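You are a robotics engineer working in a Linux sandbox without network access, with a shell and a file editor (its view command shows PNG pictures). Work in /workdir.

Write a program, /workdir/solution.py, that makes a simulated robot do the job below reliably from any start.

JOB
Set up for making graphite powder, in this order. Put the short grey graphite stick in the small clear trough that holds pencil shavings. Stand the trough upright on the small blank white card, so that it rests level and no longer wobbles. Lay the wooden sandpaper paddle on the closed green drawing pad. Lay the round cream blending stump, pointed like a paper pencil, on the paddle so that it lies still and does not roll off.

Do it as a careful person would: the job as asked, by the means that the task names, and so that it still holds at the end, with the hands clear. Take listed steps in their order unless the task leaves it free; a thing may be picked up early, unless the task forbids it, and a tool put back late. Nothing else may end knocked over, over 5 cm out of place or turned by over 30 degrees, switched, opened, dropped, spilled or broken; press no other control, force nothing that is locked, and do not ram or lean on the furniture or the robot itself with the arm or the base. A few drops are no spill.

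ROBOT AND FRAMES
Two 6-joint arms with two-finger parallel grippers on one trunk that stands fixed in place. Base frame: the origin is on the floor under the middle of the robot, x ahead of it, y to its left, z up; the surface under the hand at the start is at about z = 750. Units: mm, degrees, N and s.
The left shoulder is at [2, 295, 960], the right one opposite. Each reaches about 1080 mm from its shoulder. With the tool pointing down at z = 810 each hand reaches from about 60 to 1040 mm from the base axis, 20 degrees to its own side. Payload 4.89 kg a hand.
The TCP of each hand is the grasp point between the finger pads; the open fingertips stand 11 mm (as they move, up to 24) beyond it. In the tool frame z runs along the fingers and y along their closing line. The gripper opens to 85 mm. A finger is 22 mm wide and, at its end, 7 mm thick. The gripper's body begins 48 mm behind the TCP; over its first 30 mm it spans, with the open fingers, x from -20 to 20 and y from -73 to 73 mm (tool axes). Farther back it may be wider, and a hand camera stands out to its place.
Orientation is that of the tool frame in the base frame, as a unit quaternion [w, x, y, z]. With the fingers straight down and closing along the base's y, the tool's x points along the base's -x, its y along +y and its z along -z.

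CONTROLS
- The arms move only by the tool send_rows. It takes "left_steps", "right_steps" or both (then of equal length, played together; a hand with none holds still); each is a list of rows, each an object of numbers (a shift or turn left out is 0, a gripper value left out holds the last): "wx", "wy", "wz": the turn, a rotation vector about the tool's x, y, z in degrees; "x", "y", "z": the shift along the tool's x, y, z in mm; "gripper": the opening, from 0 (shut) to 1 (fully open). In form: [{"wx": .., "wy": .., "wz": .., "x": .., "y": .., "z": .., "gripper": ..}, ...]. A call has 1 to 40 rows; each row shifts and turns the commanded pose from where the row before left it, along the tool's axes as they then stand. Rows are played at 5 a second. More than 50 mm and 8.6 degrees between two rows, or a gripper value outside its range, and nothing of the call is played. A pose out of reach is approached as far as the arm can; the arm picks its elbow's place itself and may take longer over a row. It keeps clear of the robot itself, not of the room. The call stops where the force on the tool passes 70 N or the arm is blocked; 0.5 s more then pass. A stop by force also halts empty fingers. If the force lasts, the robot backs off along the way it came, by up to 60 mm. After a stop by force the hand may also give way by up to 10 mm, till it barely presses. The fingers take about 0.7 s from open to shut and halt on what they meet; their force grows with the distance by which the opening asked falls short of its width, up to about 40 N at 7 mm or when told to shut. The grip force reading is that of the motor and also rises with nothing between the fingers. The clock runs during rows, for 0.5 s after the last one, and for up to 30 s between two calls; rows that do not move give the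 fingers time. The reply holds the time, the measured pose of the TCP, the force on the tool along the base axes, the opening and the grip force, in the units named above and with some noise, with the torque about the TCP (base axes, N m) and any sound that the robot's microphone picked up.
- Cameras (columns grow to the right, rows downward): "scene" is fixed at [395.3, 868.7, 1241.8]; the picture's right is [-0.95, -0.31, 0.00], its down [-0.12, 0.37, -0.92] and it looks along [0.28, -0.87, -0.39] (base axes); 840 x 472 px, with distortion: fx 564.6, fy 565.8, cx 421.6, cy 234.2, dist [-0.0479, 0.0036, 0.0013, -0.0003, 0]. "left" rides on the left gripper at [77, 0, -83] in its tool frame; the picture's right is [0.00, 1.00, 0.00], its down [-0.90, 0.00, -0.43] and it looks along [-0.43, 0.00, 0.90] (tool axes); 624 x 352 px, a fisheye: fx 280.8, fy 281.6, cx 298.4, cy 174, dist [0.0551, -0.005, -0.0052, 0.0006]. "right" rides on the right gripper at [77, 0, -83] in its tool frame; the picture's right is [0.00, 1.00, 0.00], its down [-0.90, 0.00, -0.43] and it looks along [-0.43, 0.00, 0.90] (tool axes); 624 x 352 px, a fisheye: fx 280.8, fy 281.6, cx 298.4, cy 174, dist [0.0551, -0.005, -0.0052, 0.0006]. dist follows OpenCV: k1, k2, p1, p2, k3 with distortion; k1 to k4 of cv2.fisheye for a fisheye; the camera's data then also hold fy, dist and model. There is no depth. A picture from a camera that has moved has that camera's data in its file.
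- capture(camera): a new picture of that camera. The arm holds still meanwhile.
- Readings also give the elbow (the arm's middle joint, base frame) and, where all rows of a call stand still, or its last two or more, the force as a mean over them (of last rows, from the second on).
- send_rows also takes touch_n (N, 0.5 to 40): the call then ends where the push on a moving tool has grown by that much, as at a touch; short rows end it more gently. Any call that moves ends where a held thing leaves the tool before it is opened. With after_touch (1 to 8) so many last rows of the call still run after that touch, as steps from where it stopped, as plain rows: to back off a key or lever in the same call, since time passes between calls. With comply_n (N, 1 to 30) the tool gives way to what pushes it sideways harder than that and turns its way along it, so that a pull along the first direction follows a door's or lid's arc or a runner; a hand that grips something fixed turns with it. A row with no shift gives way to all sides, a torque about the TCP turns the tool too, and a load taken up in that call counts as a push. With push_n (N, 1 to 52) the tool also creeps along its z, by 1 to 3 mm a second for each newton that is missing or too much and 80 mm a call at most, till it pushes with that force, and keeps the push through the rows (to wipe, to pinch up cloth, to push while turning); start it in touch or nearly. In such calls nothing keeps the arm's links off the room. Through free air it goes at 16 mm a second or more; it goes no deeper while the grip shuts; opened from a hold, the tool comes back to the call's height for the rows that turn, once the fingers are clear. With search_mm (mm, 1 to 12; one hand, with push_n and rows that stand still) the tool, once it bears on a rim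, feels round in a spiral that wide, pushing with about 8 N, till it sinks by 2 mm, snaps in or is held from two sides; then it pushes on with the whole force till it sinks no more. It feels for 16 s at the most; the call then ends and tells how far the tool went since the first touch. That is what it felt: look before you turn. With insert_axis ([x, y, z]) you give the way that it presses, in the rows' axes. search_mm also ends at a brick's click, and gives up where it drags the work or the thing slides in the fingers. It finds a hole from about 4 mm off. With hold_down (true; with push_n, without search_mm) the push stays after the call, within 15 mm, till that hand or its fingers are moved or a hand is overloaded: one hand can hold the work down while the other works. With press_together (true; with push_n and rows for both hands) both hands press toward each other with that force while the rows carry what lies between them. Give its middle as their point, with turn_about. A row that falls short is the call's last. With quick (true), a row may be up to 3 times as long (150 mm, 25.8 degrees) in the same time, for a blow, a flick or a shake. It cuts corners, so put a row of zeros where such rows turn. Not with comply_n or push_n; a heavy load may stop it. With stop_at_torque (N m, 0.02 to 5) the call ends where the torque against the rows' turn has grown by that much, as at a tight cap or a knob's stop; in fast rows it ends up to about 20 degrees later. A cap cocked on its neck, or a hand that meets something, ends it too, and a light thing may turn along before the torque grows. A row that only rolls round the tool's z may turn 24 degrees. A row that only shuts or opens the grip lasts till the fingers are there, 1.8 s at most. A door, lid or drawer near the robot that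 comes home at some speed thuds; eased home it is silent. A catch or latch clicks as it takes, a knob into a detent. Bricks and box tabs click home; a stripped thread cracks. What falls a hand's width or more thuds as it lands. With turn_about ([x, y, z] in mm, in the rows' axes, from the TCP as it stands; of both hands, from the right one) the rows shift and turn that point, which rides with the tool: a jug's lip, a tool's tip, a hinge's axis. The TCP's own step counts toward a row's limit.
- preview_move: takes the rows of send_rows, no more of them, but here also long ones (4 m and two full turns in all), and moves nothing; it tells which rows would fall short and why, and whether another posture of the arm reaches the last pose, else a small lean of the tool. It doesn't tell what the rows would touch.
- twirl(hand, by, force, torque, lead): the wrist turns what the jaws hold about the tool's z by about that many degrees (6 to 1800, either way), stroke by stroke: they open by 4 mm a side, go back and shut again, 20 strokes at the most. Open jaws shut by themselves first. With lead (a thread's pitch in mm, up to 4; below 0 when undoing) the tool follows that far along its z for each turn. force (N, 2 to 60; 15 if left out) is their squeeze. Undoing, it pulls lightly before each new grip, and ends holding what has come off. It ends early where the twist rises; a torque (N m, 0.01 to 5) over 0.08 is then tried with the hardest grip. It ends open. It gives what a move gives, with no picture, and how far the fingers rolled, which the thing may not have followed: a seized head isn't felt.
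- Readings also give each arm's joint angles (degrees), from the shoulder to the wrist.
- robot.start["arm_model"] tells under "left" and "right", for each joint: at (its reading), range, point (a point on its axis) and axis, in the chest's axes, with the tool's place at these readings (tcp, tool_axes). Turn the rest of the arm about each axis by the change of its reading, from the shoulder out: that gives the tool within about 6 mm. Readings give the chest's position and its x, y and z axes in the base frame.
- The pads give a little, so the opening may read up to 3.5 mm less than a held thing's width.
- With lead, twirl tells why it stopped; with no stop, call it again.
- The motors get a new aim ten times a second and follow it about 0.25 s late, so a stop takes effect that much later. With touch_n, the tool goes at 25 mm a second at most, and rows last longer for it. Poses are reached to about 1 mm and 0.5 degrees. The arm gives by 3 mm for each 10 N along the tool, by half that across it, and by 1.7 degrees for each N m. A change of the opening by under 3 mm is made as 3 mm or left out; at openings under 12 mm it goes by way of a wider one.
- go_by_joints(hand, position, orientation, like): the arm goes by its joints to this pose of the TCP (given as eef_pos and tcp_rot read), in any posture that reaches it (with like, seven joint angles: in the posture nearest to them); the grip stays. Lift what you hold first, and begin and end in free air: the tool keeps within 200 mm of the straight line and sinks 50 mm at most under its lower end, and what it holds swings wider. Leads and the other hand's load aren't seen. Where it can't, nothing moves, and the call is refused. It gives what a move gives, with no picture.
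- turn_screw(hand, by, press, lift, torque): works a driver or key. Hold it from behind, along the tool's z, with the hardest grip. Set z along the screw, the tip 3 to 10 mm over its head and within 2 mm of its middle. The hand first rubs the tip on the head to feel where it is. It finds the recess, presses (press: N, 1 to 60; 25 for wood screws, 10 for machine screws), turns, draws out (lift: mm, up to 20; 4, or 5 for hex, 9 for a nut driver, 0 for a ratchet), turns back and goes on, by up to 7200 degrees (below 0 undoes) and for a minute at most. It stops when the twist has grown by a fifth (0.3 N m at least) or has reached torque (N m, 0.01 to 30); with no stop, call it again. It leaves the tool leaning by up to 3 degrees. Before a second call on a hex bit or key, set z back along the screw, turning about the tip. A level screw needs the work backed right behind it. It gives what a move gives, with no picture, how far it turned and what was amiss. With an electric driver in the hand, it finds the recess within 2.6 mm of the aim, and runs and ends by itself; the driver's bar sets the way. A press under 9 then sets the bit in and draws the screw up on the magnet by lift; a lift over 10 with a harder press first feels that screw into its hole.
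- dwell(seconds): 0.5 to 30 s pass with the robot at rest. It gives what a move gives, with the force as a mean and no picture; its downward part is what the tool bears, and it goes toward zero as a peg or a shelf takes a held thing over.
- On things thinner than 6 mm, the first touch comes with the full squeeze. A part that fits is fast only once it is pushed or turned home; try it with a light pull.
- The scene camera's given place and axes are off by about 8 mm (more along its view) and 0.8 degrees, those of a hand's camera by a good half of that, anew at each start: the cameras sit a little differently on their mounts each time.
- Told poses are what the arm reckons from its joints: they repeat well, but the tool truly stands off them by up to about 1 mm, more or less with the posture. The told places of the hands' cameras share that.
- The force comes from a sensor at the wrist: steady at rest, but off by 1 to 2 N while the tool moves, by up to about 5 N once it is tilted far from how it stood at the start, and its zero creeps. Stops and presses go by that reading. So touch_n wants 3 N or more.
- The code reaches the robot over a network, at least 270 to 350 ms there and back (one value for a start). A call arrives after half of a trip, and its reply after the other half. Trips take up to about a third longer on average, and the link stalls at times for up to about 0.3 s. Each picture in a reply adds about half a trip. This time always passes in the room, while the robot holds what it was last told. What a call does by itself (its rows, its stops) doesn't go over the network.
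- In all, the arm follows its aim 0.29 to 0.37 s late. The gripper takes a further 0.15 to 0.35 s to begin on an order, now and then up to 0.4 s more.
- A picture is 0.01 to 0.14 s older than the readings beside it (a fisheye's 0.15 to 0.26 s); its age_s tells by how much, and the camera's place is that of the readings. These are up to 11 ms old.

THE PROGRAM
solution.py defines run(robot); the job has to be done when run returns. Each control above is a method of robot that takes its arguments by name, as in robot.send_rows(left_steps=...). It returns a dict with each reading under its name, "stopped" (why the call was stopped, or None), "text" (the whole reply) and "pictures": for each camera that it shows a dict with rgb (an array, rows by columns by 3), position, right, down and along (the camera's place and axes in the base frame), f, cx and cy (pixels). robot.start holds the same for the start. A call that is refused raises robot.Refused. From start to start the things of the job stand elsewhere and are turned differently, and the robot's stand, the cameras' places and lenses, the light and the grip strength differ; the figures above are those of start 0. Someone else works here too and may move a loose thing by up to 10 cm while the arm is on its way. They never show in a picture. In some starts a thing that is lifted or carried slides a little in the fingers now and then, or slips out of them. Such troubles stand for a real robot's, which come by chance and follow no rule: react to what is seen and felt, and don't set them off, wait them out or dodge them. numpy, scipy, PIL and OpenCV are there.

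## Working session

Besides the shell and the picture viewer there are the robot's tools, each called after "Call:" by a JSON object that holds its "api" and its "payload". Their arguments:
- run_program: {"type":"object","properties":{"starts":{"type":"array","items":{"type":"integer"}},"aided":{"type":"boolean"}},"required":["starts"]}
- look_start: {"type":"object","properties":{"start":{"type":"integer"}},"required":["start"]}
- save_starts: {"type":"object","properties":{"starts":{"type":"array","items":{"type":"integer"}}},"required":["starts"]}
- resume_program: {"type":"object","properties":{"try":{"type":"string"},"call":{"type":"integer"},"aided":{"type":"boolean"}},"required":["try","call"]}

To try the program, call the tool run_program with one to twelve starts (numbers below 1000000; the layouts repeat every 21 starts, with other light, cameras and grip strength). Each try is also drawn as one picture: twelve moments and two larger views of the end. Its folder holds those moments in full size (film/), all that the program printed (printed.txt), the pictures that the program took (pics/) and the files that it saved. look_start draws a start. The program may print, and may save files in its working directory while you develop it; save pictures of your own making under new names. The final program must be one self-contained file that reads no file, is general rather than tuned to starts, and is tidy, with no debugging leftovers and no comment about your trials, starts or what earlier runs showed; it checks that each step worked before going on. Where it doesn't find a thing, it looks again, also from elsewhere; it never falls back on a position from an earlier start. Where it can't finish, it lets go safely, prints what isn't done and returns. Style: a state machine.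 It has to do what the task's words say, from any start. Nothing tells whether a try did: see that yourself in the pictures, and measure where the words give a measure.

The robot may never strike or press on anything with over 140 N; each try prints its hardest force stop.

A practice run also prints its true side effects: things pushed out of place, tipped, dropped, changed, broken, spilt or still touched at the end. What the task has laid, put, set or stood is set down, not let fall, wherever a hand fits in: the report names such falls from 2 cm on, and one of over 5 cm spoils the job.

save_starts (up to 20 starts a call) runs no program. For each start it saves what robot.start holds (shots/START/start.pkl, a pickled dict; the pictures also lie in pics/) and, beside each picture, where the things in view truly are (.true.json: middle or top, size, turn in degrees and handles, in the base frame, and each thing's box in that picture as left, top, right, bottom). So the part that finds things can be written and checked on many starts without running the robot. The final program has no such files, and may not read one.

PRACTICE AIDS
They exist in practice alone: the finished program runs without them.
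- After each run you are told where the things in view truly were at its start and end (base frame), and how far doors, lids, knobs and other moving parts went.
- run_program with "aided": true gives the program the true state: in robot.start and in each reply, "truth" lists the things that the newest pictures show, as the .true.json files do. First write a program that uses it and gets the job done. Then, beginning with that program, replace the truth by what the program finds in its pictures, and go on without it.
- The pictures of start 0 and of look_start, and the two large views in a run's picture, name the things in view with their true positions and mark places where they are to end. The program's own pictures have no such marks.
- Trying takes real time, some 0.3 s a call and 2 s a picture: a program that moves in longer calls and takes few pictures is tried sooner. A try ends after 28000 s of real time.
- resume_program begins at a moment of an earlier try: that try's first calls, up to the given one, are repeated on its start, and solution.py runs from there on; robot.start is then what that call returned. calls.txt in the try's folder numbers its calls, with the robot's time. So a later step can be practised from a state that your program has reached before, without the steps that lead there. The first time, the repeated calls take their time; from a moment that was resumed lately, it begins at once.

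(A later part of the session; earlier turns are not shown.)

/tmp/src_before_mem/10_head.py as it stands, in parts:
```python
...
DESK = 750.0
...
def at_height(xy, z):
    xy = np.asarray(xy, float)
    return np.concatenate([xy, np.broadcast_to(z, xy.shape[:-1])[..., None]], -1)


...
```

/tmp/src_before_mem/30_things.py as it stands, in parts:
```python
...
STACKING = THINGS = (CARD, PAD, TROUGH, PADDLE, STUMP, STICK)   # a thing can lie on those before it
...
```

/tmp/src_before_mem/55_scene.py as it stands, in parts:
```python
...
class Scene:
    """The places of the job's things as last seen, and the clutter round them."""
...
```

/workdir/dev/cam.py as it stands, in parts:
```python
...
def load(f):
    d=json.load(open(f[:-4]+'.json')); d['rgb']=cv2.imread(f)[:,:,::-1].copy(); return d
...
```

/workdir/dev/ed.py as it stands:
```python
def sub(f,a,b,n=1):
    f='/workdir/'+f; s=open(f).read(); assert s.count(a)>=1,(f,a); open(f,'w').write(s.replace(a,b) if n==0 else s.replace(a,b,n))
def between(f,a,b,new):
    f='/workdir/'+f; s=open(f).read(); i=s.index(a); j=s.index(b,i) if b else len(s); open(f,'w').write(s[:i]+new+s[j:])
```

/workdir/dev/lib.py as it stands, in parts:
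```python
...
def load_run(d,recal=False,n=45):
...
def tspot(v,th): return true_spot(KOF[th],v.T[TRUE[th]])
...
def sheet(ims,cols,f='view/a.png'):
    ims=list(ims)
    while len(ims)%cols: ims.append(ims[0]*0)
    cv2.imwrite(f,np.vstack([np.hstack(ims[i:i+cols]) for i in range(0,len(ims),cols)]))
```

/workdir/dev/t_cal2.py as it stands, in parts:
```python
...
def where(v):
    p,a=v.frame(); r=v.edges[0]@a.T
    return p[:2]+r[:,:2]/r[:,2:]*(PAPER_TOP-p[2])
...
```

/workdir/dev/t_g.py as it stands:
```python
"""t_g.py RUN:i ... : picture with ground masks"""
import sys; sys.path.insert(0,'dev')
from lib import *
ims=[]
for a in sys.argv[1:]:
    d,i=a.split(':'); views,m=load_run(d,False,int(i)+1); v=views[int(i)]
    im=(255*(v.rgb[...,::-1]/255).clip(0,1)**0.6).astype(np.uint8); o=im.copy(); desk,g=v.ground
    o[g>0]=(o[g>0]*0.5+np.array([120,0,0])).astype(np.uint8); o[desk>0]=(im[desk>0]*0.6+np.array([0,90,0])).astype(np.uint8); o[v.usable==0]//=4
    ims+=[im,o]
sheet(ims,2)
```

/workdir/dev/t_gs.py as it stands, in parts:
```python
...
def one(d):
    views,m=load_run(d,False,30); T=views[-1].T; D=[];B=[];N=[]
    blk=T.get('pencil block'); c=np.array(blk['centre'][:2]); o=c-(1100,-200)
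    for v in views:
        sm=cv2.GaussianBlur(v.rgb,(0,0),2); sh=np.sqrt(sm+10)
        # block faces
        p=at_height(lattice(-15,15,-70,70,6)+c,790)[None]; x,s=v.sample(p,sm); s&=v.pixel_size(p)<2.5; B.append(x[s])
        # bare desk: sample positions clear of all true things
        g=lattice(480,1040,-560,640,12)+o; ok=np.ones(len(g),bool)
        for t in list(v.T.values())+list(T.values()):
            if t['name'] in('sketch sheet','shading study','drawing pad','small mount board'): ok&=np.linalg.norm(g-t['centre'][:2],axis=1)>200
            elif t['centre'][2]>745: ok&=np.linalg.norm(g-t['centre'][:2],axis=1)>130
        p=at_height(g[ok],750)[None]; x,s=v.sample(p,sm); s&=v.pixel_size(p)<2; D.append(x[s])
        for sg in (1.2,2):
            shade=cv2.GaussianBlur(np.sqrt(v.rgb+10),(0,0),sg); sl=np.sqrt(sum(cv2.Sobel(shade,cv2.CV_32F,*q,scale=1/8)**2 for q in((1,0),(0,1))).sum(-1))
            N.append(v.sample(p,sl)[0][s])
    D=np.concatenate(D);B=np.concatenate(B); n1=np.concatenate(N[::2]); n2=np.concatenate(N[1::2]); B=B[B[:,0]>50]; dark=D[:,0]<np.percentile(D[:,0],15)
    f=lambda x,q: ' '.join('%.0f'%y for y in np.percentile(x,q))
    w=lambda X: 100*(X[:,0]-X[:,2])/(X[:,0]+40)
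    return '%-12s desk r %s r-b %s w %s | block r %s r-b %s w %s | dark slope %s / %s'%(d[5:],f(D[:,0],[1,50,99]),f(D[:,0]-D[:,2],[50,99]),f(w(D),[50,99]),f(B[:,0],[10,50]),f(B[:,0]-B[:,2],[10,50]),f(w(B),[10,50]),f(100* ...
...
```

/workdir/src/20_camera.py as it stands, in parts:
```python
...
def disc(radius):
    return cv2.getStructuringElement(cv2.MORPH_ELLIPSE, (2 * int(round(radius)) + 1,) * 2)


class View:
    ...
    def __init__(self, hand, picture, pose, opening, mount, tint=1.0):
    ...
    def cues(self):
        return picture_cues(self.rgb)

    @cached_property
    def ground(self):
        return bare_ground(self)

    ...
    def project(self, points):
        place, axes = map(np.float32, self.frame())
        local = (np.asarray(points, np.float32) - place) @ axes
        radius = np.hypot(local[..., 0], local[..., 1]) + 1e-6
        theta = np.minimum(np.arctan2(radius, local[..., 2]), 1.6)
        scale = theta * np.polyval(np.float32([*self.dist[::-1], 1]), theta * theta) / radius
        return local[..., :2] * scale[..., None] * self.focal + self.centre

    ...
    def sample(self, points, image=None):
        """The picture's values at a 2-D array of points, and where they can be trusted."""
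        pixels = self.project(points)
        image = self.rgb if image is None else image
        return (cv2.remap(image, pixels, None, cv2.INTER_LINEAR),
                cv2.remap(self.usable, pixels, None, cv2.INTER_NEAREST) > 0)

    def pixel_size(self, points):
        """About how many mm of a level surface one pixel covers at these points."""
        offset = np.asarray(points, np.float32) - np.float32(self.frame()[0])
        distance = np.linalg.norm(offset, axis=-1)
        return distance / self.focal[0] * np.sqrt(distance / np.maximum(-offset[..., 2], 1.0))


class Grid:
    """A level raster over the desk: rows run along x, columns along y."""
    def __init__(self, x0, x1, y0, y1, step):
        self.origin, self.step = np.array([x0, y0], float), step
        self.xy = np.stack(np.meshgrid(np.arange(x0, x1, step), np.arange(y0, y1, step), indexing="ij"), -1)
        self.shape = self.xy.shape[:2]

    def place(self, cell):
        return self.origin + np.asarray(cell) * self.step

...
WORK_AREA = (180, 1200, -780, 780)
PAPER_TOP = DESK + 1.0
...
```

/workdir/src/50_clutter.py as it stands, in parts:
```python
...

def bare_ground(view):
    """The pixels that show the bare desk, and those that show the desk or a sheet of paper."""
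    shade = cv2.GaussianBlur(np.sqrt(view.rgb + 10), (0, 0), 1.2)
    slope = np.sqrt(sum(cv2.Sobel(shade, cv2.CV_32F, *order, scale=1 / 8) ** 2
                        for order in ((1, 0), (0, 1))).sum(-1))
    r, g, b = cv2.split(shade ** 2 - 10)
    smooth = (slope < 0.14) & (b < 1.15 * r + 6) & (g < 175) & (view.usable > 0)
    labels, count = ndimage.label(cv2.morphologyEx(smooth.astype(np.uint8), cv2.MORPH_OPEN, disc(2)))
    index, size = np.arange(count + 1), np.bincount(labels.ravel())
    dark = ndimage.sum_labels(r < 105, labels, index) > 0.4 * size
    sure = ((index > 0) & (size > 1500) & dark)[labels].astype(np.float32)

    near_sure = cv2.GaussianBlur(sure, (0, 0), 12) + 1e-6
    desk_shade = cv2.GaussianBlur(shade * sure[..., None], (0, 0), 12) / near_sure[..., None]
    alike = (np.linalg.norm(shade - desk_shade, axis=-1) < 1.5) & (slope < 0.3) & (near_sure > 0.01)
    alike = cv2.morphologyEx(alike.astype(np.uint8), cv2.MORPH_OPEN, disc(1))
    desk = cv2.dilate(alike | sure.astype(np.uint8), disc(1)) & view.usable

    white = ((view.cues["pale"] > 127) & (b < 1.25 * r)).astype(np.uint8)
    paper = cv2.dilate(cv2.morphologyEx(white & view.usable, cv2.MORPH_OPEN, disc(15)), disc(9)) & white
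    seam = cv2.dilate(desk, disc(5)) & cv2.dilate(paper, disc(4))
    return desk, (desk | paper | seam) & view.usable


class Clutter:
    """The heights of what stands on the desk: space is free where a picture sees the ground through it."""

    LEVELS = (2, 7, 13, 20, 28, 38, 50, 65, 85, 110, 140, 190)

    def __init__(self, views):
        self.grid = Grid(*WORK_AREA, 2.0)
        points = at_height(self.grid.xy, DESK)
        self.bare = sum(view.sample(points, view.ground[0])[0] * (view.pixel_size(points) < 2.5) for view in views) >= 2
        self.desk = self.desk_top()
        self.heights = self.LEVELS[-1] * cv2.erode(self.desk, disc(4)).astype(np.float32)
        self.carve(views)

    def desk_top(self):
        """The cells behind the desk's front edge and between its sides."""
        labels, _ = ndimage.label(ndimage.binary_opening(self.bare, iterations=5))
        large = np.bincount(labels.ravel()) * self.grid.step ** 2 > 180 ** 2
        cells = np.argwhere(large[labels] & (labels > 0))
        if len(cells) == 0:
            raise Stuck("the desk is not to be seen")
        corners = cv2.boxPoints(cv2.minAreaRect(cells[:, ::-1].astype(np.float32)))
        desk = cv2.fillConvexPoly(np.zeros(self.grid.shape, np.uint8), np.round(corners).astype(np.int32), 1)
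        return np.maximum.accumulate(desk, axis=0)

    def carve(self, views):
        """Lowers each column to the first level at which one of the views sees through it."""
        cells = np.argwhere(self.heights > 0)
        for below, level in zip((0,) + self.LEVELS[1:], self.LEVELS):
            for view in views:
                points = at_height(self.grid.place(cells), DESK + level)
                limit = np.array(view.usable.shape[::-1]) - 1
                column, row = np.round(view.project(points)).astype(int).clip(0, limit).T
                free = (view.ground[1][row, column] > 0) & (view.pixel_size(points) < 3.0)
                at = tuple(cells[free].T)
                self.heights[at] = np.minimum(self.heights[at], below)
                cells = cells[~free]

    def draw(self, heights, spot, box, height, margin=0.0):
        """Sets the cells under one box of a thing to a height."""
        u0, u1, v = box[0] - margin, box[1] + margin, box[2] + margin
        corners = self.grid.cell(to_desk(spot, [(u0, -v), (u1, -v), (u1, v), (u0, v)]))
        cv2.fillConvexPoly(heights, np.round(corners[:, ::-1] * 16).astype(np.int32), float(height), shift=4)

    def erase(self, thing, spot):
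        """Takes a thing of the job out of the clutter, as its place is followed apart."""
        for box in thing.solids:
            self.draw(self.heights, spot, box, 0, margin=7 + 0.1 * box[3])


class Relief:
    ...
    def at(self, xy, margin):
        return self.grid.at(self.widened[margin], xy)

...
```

```bash
cd /workdir && sed -i "s/blk=T.get('pencil block'); c=np.array(blk\['centre'\]\[:2\]);/c=np.array(T['sharpener crank']['centre'][:2])+(425,426.5);/" dev/t_gs.py; export OMP_NUM_THREADS=1; python dev/t_gs.py $(cat dev/all.txt | grep -v 019_start30) 2>&1 | sed 's/_start/:/; s/  */ /g' | tail -45
```

```text
012:1 desk r 27 56 140 r-b 21 32 w 21 26 | block r 99 161 r-b 41 60 w 26 30 | dark slope 6 11 / 3 6
012:11 desk r 21 53 142 r-b 16 35 w 18 26 | block r 95 143 r-b 45 58 w 29 32 | dark slope 6 11 / 4 7
012:3 desk r 21 48 130 r-b 15 31 w 18 25 | block r 119 165 r-b 48 65 w 30 32 | dark slope 5 10 / 3 5
012:4 desk r 17 48 108 r-b 17 27 w 21 27 | block r 91 152 r-b 39 55 w 24 28 | dark slope 4 8 / 3 6
012:5 desk r 22 54 162 r-b 18 29 w 19 25 | block r 96 147 r-b 39 51 w 25 28 | dark slope 5 11 / 3 8
012:9 desk r 24 64 156 r-b 16 27 w 17 24 | block r 151 198 r-b 57 70 w 28 29 | dark slope 4 7 / 2 5
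013:12 desk r 26 53 152 r-b 20 38 w 22 27 | block r 118 176 r-b 49 68 w 29 31 | dark slope 5 10 / 3 6
013:13 desk r 14 50 124 r-b 17 26 w 19 25 | block r 109 160 r-b 44 57 w 27 29 | dark slope 7 11 / 4 7
013:14 desk r 13 44 124 r-b 16 24 w 20 26 | block r 79 110 r-b 39 48 w 26 33 | dark slope 5 14 / 3 7
013:15 desk r 29 58 140 r-b 16 24 w 17 24 | block r 123 184 r-b 46 64 w 27 29 | dark slope 6 10 / 4 6
013:16 desk r 23 54 170 r-b 20 38 w 21 28 | block r 99 152 r-b 36 49 w 23 26 | dark slope 5 10 / 3 7
013:17 desk r 26 49 128 r-b 16 30 w 19 26 | block r 125 185 r-b 58 78 w 33 35 | dark slope 5 9 / 3 6
013:18 desk r 21 49 150 r-b 15 27 w 18 26 | block r 101 151 r-b 45 60 w 29 31 | dark slope 9 15 / 4 8
013:19 desk r 21 47 181 r-b 18 34 w 21 27 | block r 85 122 r-b 44 57 w 29 35 | dark slope 5 9 / 3 6
013:20 desk r 18 44 100 r-b 14 26 w 18 26 | block r 107 144 r-b 54 62 w 31 34 | dark slope 9 14 / 4 7
015:21 desk r 21 55 190 r-b 19 26 w 20 25 | block r 108 153 r-b 46 57 w 26 30 | dark slope 9 16 / 5 8
015:23 desk r 17 42 95 r-b 14 22 w 18 23 | block r 107 156 r-b 50 62 w 30 32 | dark slope 4 8 / 3 6
015:24 desk r 25 58 193 r-b 19 27 w 20 26 | block r 132 174 r-b 35 43 w 18 21 | dark slope 5 11 / 3 6
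015:25 desk r 14 51 124 r-b 20 32 w 23 26 | block r 87 152 r-b 44 68 w 30 35 | dark slope 4 7 / 2 5
015:26 desk r 17 45 156 r-b 17 25 w 19 25 | block r 81 120 r-b 43 56 w 31 35 | dark slope 8 15 / 5 9
015:27 desk r 21 43 141 r-b 17 29 w 20 26 | block r 90 140 r-b 48 66 w 33 36 | dark slope 7 13 / 4 9
015:28 desk r 22 52 171 r-b 16 28 w 17 24 | block r 94 140 r-b 44 58 w 29 34 | dark slope 6 11 / 4 7
015:29 desk r 16 37 115 r-b 16 23 w 20 25 | block r 87 138 r-b 42 61 w 29 33 | dark slope 8 12 / 4 7
015:30 desk r 23 68 209 r-b 22 38 w 21 28 | block r 141 193 r-b 48 59 w 23 25 | dark slope 5 9 / 3 5
015:31 desk r 20 45 125 r-b 19 25 w 22 26 | block r 106 150 r-b 53 63 w 30 34 | dark slope 10 17 / 5 8
015:37 desk r 19 53 129 r-b 18 34 w 20 25 | block r 105 153 r-b 50 64 w 30 33 | dark slope 5 10 / 3 8
019:22 desk r 17 39 93 r-b 14 25 w 18 25 | block r 108 167 r-b 55 77 w 33 37 | dark slope 6 10 / 3 6
028:32 desk r 18 54 156 r-b 16 35 w 16 26 | block r 116 179 r-b 48 64 w 28 30 | dark slope 5 9 / 3 6
028:33 desk r 26 51 121 r-b 18 22 w 19 24 | block r 108 157 r-b 44 54 w 26 28 | dark slope 5 8 / 3 6
028:34 desk r 25 60 142 r-b 21 35 w 22 26 | block r 133 199 r-b 59 77 w 31 33 | dark slope 4 7 / 3 5
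028:35 desk r 13 55 143 r-b 19 30 w 20 26 | block r 112 168 r-b 55 72 w 29 35 | dark slope 6 10 / 3 6
028:36 desk r 30 56 137 r-b 14 24 w 15 25 | block r 119 180 r-b 47 63 w 27 29 | dark slope 7 12 / 4 7
028:38 desk r 18 41 118 r-b 14 29 w 18 24 | block r 104 142 r-b 46 58 w 30 32 | dark slope 7 13 / 4 8
028:39 desk r 20 54 145 r-b 15 23 w 18 26 | block r 105 177 r-b 43 61 w 26 28 | dark slope 4 8 / 3 5
028:40 desk r 20 54 160 r-b 19 35 w 20 24 | block r 113 162 r-b 46 63 w 27 30 | dark slope 7 11 / 4 6
029:41 desk r 21 52 124 r-b 17 27 w 19 26 | block r 135 186 r-b 55 70 w 30 31 | dark slope 4 7 / 3 5
029:42 desk r 14 33 112 r-b 13 28 w 19 23 | block r 87 119 r-b 47 56 w 32 36 | dark slope 7 12 / 3 6
029:43 desk r 24 47 109 r-b 17 27 w 20 27 | block r 92 148 r-b 46 64 w 31 34 | dark slope 6 12 / 3 7
029:44 desk r 10 34 109 r-b 14 23 w 19 25 | block r 99 141 r-b 51 66 w 34 36 | dark slope 4 8 / 3 5
029:45 desk r 27 59 185 r-b 23 39 w 23 28 | block r 129 179 r-b 52 67 w 28 30 | dark slope 4 8 / 3 5
029:46 desk r 33 64 147 r-b 19 29 w 19 26 | block r 97 191 r-b 42 70 w 25 30 | dark slope 6 11 / 4 7
029:47 desk r 22 57 124 r-b 21 34 w 21 26 | block r 113 178 r-b 53 74 w 32 34 | dark slope 6 13 / 4 12
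029:48 desk r 28 51 189 r-b 18 26 w 20 27 | block r 84 138 r-b 41 56 w 28 31 | dark slope 6 13 / 3 8
```

```bash
cd /workdir && cat > /tmp/e.py <<'E'
import sys; sys.path.insert(0,'dev')
from ed import *
between('src/50_clutter.py','def bare_ground','    near_sure','''def steepness(shade):
    return np.sqrt(sum(cv2.Sobel(shade, cv2.CV_32F, *order, scale=1 / 8) ** 2 for order in ((1, 0), (0, 1))).sum(-1))


def bare_ground(view):
    """The pixels that show the bare, dark brown desk, and those that show the desk or a sheet of paper."""
    shade = cv2.GaussianBlur(np.sqrt(view.rgb + 10), (0, 0), 1.2)
    r, g, b = cv2.split(shade ** 2 - 10)
    smooth = (steepness(cv2.GaussianBlur(shade, (0, 0), 1.6)) < 0.11) & (b < 1.15 * r + 6) & (g < 175)
    labels, count = ndimage.label(cv2.morphologyEx(smooth * view.usable, cv2.MORPH_OPEN, disc(2)))
    index, size = np.arange(count + 1), np.bincount(labels.ravel())
    dark, warmth = (ndimage.sum_labels(values, labels, index) / size for values in (r < 105, r - b))
    sure = ((index > 0) & (size > 1200) & (dark > 0.4) & (warmth > 4) & (warmth < 33))[labels].astype(np.float32)

''')
sub('src/50_clutter.py','(slope < 0.3)','(steepness(shade) < 0.3)')
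E
cat > dev/t_maps.py <<'E'
"""aligned clutter maps of many runs: survey only (max) and all views (min)"""
import sys; sys.path.insert(0,'dev')
from lib import *
from multiprocessing import Pool
G=Grid(400,1250,-680,760,2.0)
def one(d):
    views,m=load_run(d,False,45); T=views[-1].T; o=np.array(T['sharpener crank']['centre'][:2])-(675,-626.5); sc=Scene(views[:16])
    for th in STACKING: sc.clutter.erase(th,tspot(views[15],th))
    get=lambda: np.where((G.xy+o)[...,0]<1195,sc.clutter.grid.at(sc.clutter.heights,G.xy+o),np.nan)
    a=get(); sc.clutter.carve([v for v in views[16:] if v.tag!='aim']); return a,get()
def col(h):
    h=np.nan_to_num(h); c=cv2.applyColorMap((np.sqrt(h/190)*255).astype(np.uint8),cv2.COLORMAP_JET); c[h==0]=0; return c[::-1,::-1]
if __name__=='__main__':
    ds=sys.argv[2:]; R=Pool(2).map(one,ds,1); A=np.array([r[0] for r in R]); B=np.array([r[1] for r in R]); pickle.dump((ds,A,B),open('/tmp/maps_%s.pkl'%sys.argv[1],'wb'))
    med=np.nanmedian(B,0); core=cv2.erode(np.nan_to_num(med).astype(np.float32),disc(2)); wide=cv2.dilate(np.nan_to_num(np.nanmedian(A,0)).astype(np.float32),disc(4)); near=G.xy[...,0]<1130
    miss=[int(((b<0.5*core)&(core>=13)&near).sum()*4/100) for b in B]; extra=[int(((a>wide+20)&near).sum()*4/100) for a in A]
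    print('missing cm2',sorted(zip(miss,[d[5:] for d in ds]))[::-1][:6]); print('extra cm2',sorted(zip(extra,[d[5:] for d in ds]))[::-1][:8], np.median(extra))
    sheet([col(med),col(np.nanmin(B,0)),col(np.nanmedian(A,0)),col(np.nanmax(A,0))],2)
E
export OMP_NUM_THREADS=1; python -W ignore dev/t_maps.py old $(cat dev/all.txt); python /tmp/e.py;  python -W ignore dev/t_maps.py new $(cat dev/all.txt)
```

```text
missing cm2 [(129, '029_start42'), (79, '012_start4'), (70, '019_start22'), (61, '015_start25'), (58, '012_start1'), (49, '015_start21')]
extra cm2 [(573, '015_start24'), (549, '015_start21'), (484, '013_start14'), (451, '013_start16'), (433, '029_start48'), (369, '029_start43'), (284, '015_start30'), (278, '019_start30')] 77.0
missing cm2 [(73, '012_start4'), (67, '019_start22'), (59, '012_start1'), (56, '015_start25'), (47, '029_start43'), (37, '029_start46')]
extra cm2 [(587, '013_start16'), (469, '015_start24'), (350, '015_start30'), (307, '028_start34'), (278, '019_start30'), (224, '029_start45'), (223, '015_start21'), (205, '015_start25')] 74.0
```

View /workdir/view/a.png

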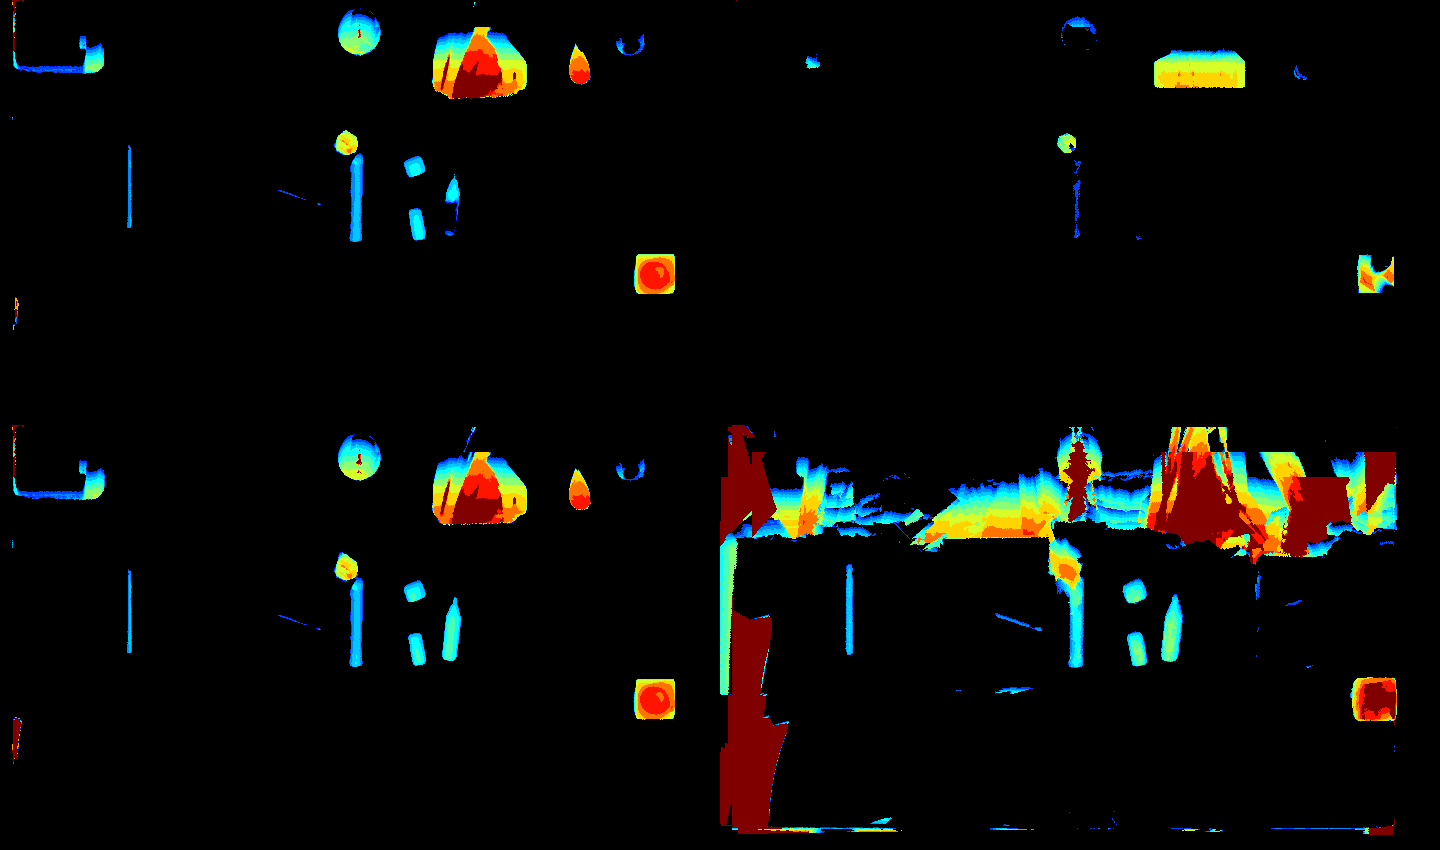

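```bash
cd /workdir && export OMP_NUM_THREADS=1; python - <<'E'
import pickle,numpy as np
ds,A,B=pickle.load(open('/tmp/maps_new.pkl','rb'))
import sys; sys.path.insert(0,'dev')
from t_maps import *
from scipy import ndimage
wide=cv2.dilate(np.nan_to_num(np.nanmedian(A,0)).astype(np.float32),disc(4))
for d,a in zip(ds,A):
    l,n=ndimage.label((a>wide+20)&(G.xy[...,0]<1130)); o=[]
    for i,s in enumerate(ndimage.find_objects(l)):
        ar=(l[s]==i+1).sum()*4/100
        if ar>90: o.append('%d cm2 x %d-%d y %d..%d'%(ar,400+2*s[0].start,400+2*s[0].stop,-680+2*s[1].start,-680+2*s[1].stop))
    if o: print(d[5:],o)
E
python dev/t_g.py runs/013_start16:5 runs/015_start24:5 runs/028_start34:9; python -c "
import cv2; cv2.imwrite('view/a.png',cv2.resize(cv2.imread('view/a.png'),None,fx=.8,fy=.8,interpolation=cv2.INTER_AREA))"
```

```text
012_start4 ['97 cm2 x 608-876 y 664..736']
013_start13 ['111 cm2 x 450-678 y 654..730']
013_start14 ['91 cm2 x 446-664 y 622..694']
013_start16 ['162 cm2 x 962-1130 y 26..284', '221 cm2 x 998-1130 y -590..-12', '96 cm2 x 1016-1130 y 554..758']
015_start21 ['94 cm2 x 444-664 y 664..734']
015_start24 ['138 cm2 x 992-1122 y -488..0', '210 cm2 x 1010-1130 y -96..380']
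015_start25 ['201 cm2 x 450-880 y 656..736']
015_start30 ['114 cm2 x 972-1104 y -488..-276']
015_start31 ['93 cm2 x 452-716 y 668..736']
019_start30 ['147 cm2 x 1024-1130 y 36..306']
028_start34 ['91 cm2 x 452-656 y 666..736']
028_start39 ['90 cm2 x 450-728 y 672..734']
029_start42 ['92 cm2 x 450-660 y 664..736']
```

View /workdir/view/a.png

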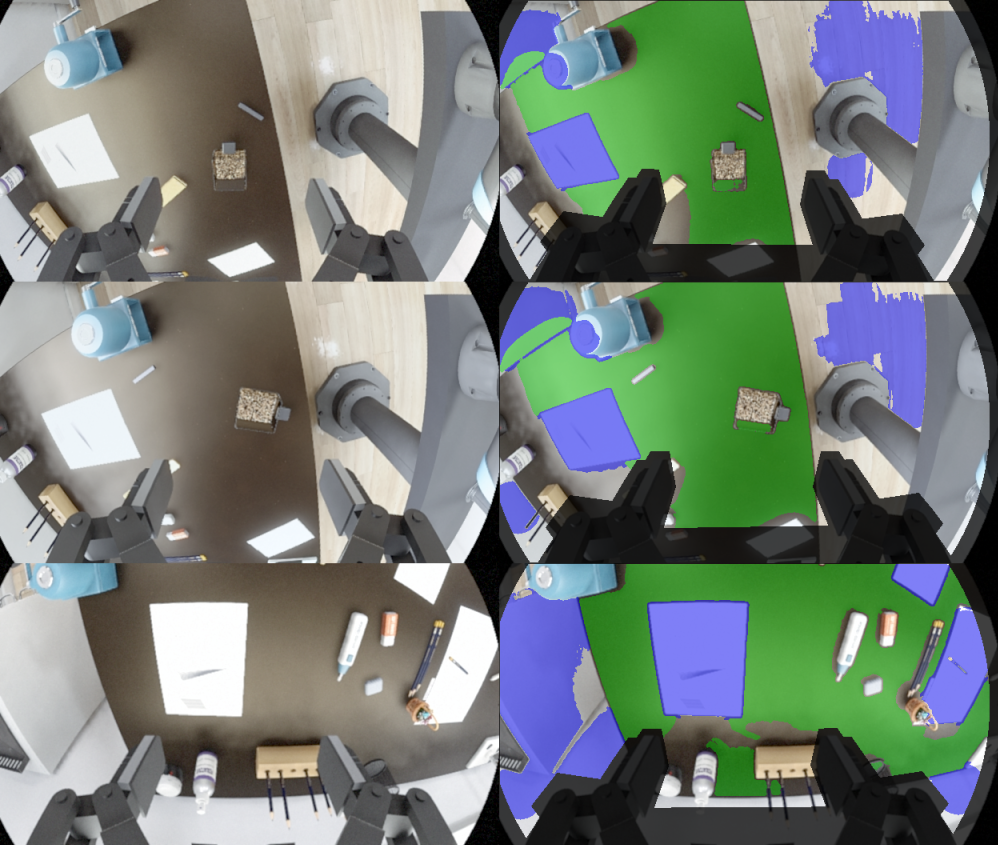

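```bash
cd /workdir && cat > /tmp/e.py <<'E'
import sys; sys.path.insert(0,'dev')
from ed import *
between('src/50_clutter.py','def bare_ground','class Clutter','''def bare_desk(view):
    """The pixels that show the bare desk: it is dark brown, and its glare comes and goes gradually."""
    shade = cv2.GaussianBlur(np.sqrt(view.rgb + 10), (0, 0), 1.2)
    fine, coarse = (cv2.GaussianBlur(shade, (0, 0), sigma) for sigma in (1.6, 5))
    r, g, b = cv2.split(shade ** 2 - 10)
    edgeless = steepness(shade) < 0.3
    smooth = (steepness(fine) < 0.11) | (edgeless & (steepness(fine - coarse) < 0.08))
    smooth &= (b < 1.15 * r + 6) & (g < 175)
    labels, count = ndimage.label(cv2.morphologyEx(smooth * view.usable, cv2.MORPH_OPEN, disc(2)))
    index, size = np.arange(count + 1), np.bincount(labels.ravel())
    dark, warmth = (ndimage.sum_labels(values, labels, index) / size for values in (r < 105, r - b))
    sure = ((index > 0) & (size > 1200) & (dark > 0.4) & (warmth > 4) & (warmth < 33))[labels].astype(np.float32)

    near_sure = cv2.GaussianBlur(sure, (0, 0), 12) + 1e-6
    desk_shade = cv2.GaussianBlur(shade * sure[..., None], (0, 0), 12) / near_sure[..., None]
    alike = (np.linalg.norm(shade - desk_shade, axis=-1) < 1.5) & edgeless & (near_sure > 0.01)
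    alike = cv2.morphologyEx(alike.astype(np.uint8), cv2.MORPH_OPEN, disc(1))
    return cv2.dilate(alike | sure.astype(np.uint8), disc(1)) & view.usable


''')
between('src/50_clutter.py','    def __init__(self, views):','    def desk_top','''    def __init__(self, views):
        self.grid = Grid(*WORK_AREA, 2.0)
        points = at_height(self.grid.xy, DESK)
        seen = bare = white = 0
        for view in views:
            pale, usable = view.sample(points, view.cues["pale"])
            sharp = usable & (view.pixel_size(points) < 2.5)
            seen, white = seen + sharp, white + sharp * (pale > 127)
            bare = bare + sharp * view.sample(points, view.bare)[0]
        self.bare = bare >= 2
        self.desk = self.desk_top()
        self.sheets = self.outlines((white > 0.6 * seen) * self.desk)
        self.heights = self.LEVELS[-1] * cv2.erode(self.desk, disc(4)).astype(np.float32)
        self.carve(views)

''')
between('src/50_clutter.py','    def carve(self, views):','    def draw','''    def outlines(self, white):
        """The rims of those white patches that are wide enough to be sheets of paper."""
        sheets = cv2.morphologyEx(cv2.morphologyEx(white, cv2.MORPH_CLOSE, disc(3)), cv2.MORPH_OPEN, disc(16))
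        sheets = cv2.dilate(cv2.dilate(sheets, disc(10)) & white | sheets, disc(2))
        rims, _ = cv2.findContours(sheets, cv2.RETR_EXTERNAL, cv2.CHAIN_APPROX_NONE)
        return [at_height(self.grid.place(rim[:, 0, ::-1]), PAPER_TOP) for rim in rims]

    def ground(self, view):
        """The pixels that show the desk or a sheet of paper on it."""
        paper = np.zeros_like(view.usable)
        for rim in self.sheets:
            cv2.fillPoly(paper, [np.round(view.project(rim)).astype(np.int32)], 1)
        paper &= view.cues["pale"] > 127
        seam = cv2.dilate(view.bare, disc(5)) & cv2.dilate(paper, disc(4))
        return (view.bare | paper | seam) & view.usable

    def carve(self, views):
        """Lowers each column to the first level at which one of the views sees through it."""
        cells, grounds = np.argwhere(self.heights > 0), [self.ground(view) for view in views]
        for below, level in zip((0,) + self.LEVELS[1:], self.LEVELS):
            for view, ground in zip(views, grounds):
                points = at_height(self.grid.place(cells), DESK + level)
                limit = np.array(ground.shape[::-1]) - 1
                column, row = np.round(view.project(points)).astype(int).clip(0, limit).T
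                free = (ground[row, column] > 0) & (view.pixel_size(points) < 3.0)
                at = tuple(cells[free].T)
                self.heights[at] = np.minimum(self.heights[at], below)
                cells = cells[~free]

''')
sub('src/20_camera.py','''    def ground(self):
        return bare_ground(self)''','''    def bare(self):
        return bare_desk(self)''')
sub('dev/t_g.py','desk,g=v.ground','desk=v.bare; g=Clutter(load_run(d,False,16)[0]).ground(v)')
E
python /tmp/e.py; export OMP_NUM_THREADS=1; python -W ignore dev/t_maps.py new $(cat dev/all.txt)
```

```text
missing cm2 [(66, '019_start22'), (63, '012_start1'), (54, '012_start4'), (51, '029_start43'), (49, '015_start25'), (34, '029_start46')]
extra cm2 [(346, '015_start24'), (235, '015_start25'), (194, '013_start16'), (189, '015_start30'), (181, '019_start30'), (180, '012_start4'), (154, '015_start37'), (139, '015_start21')] 62.5
```

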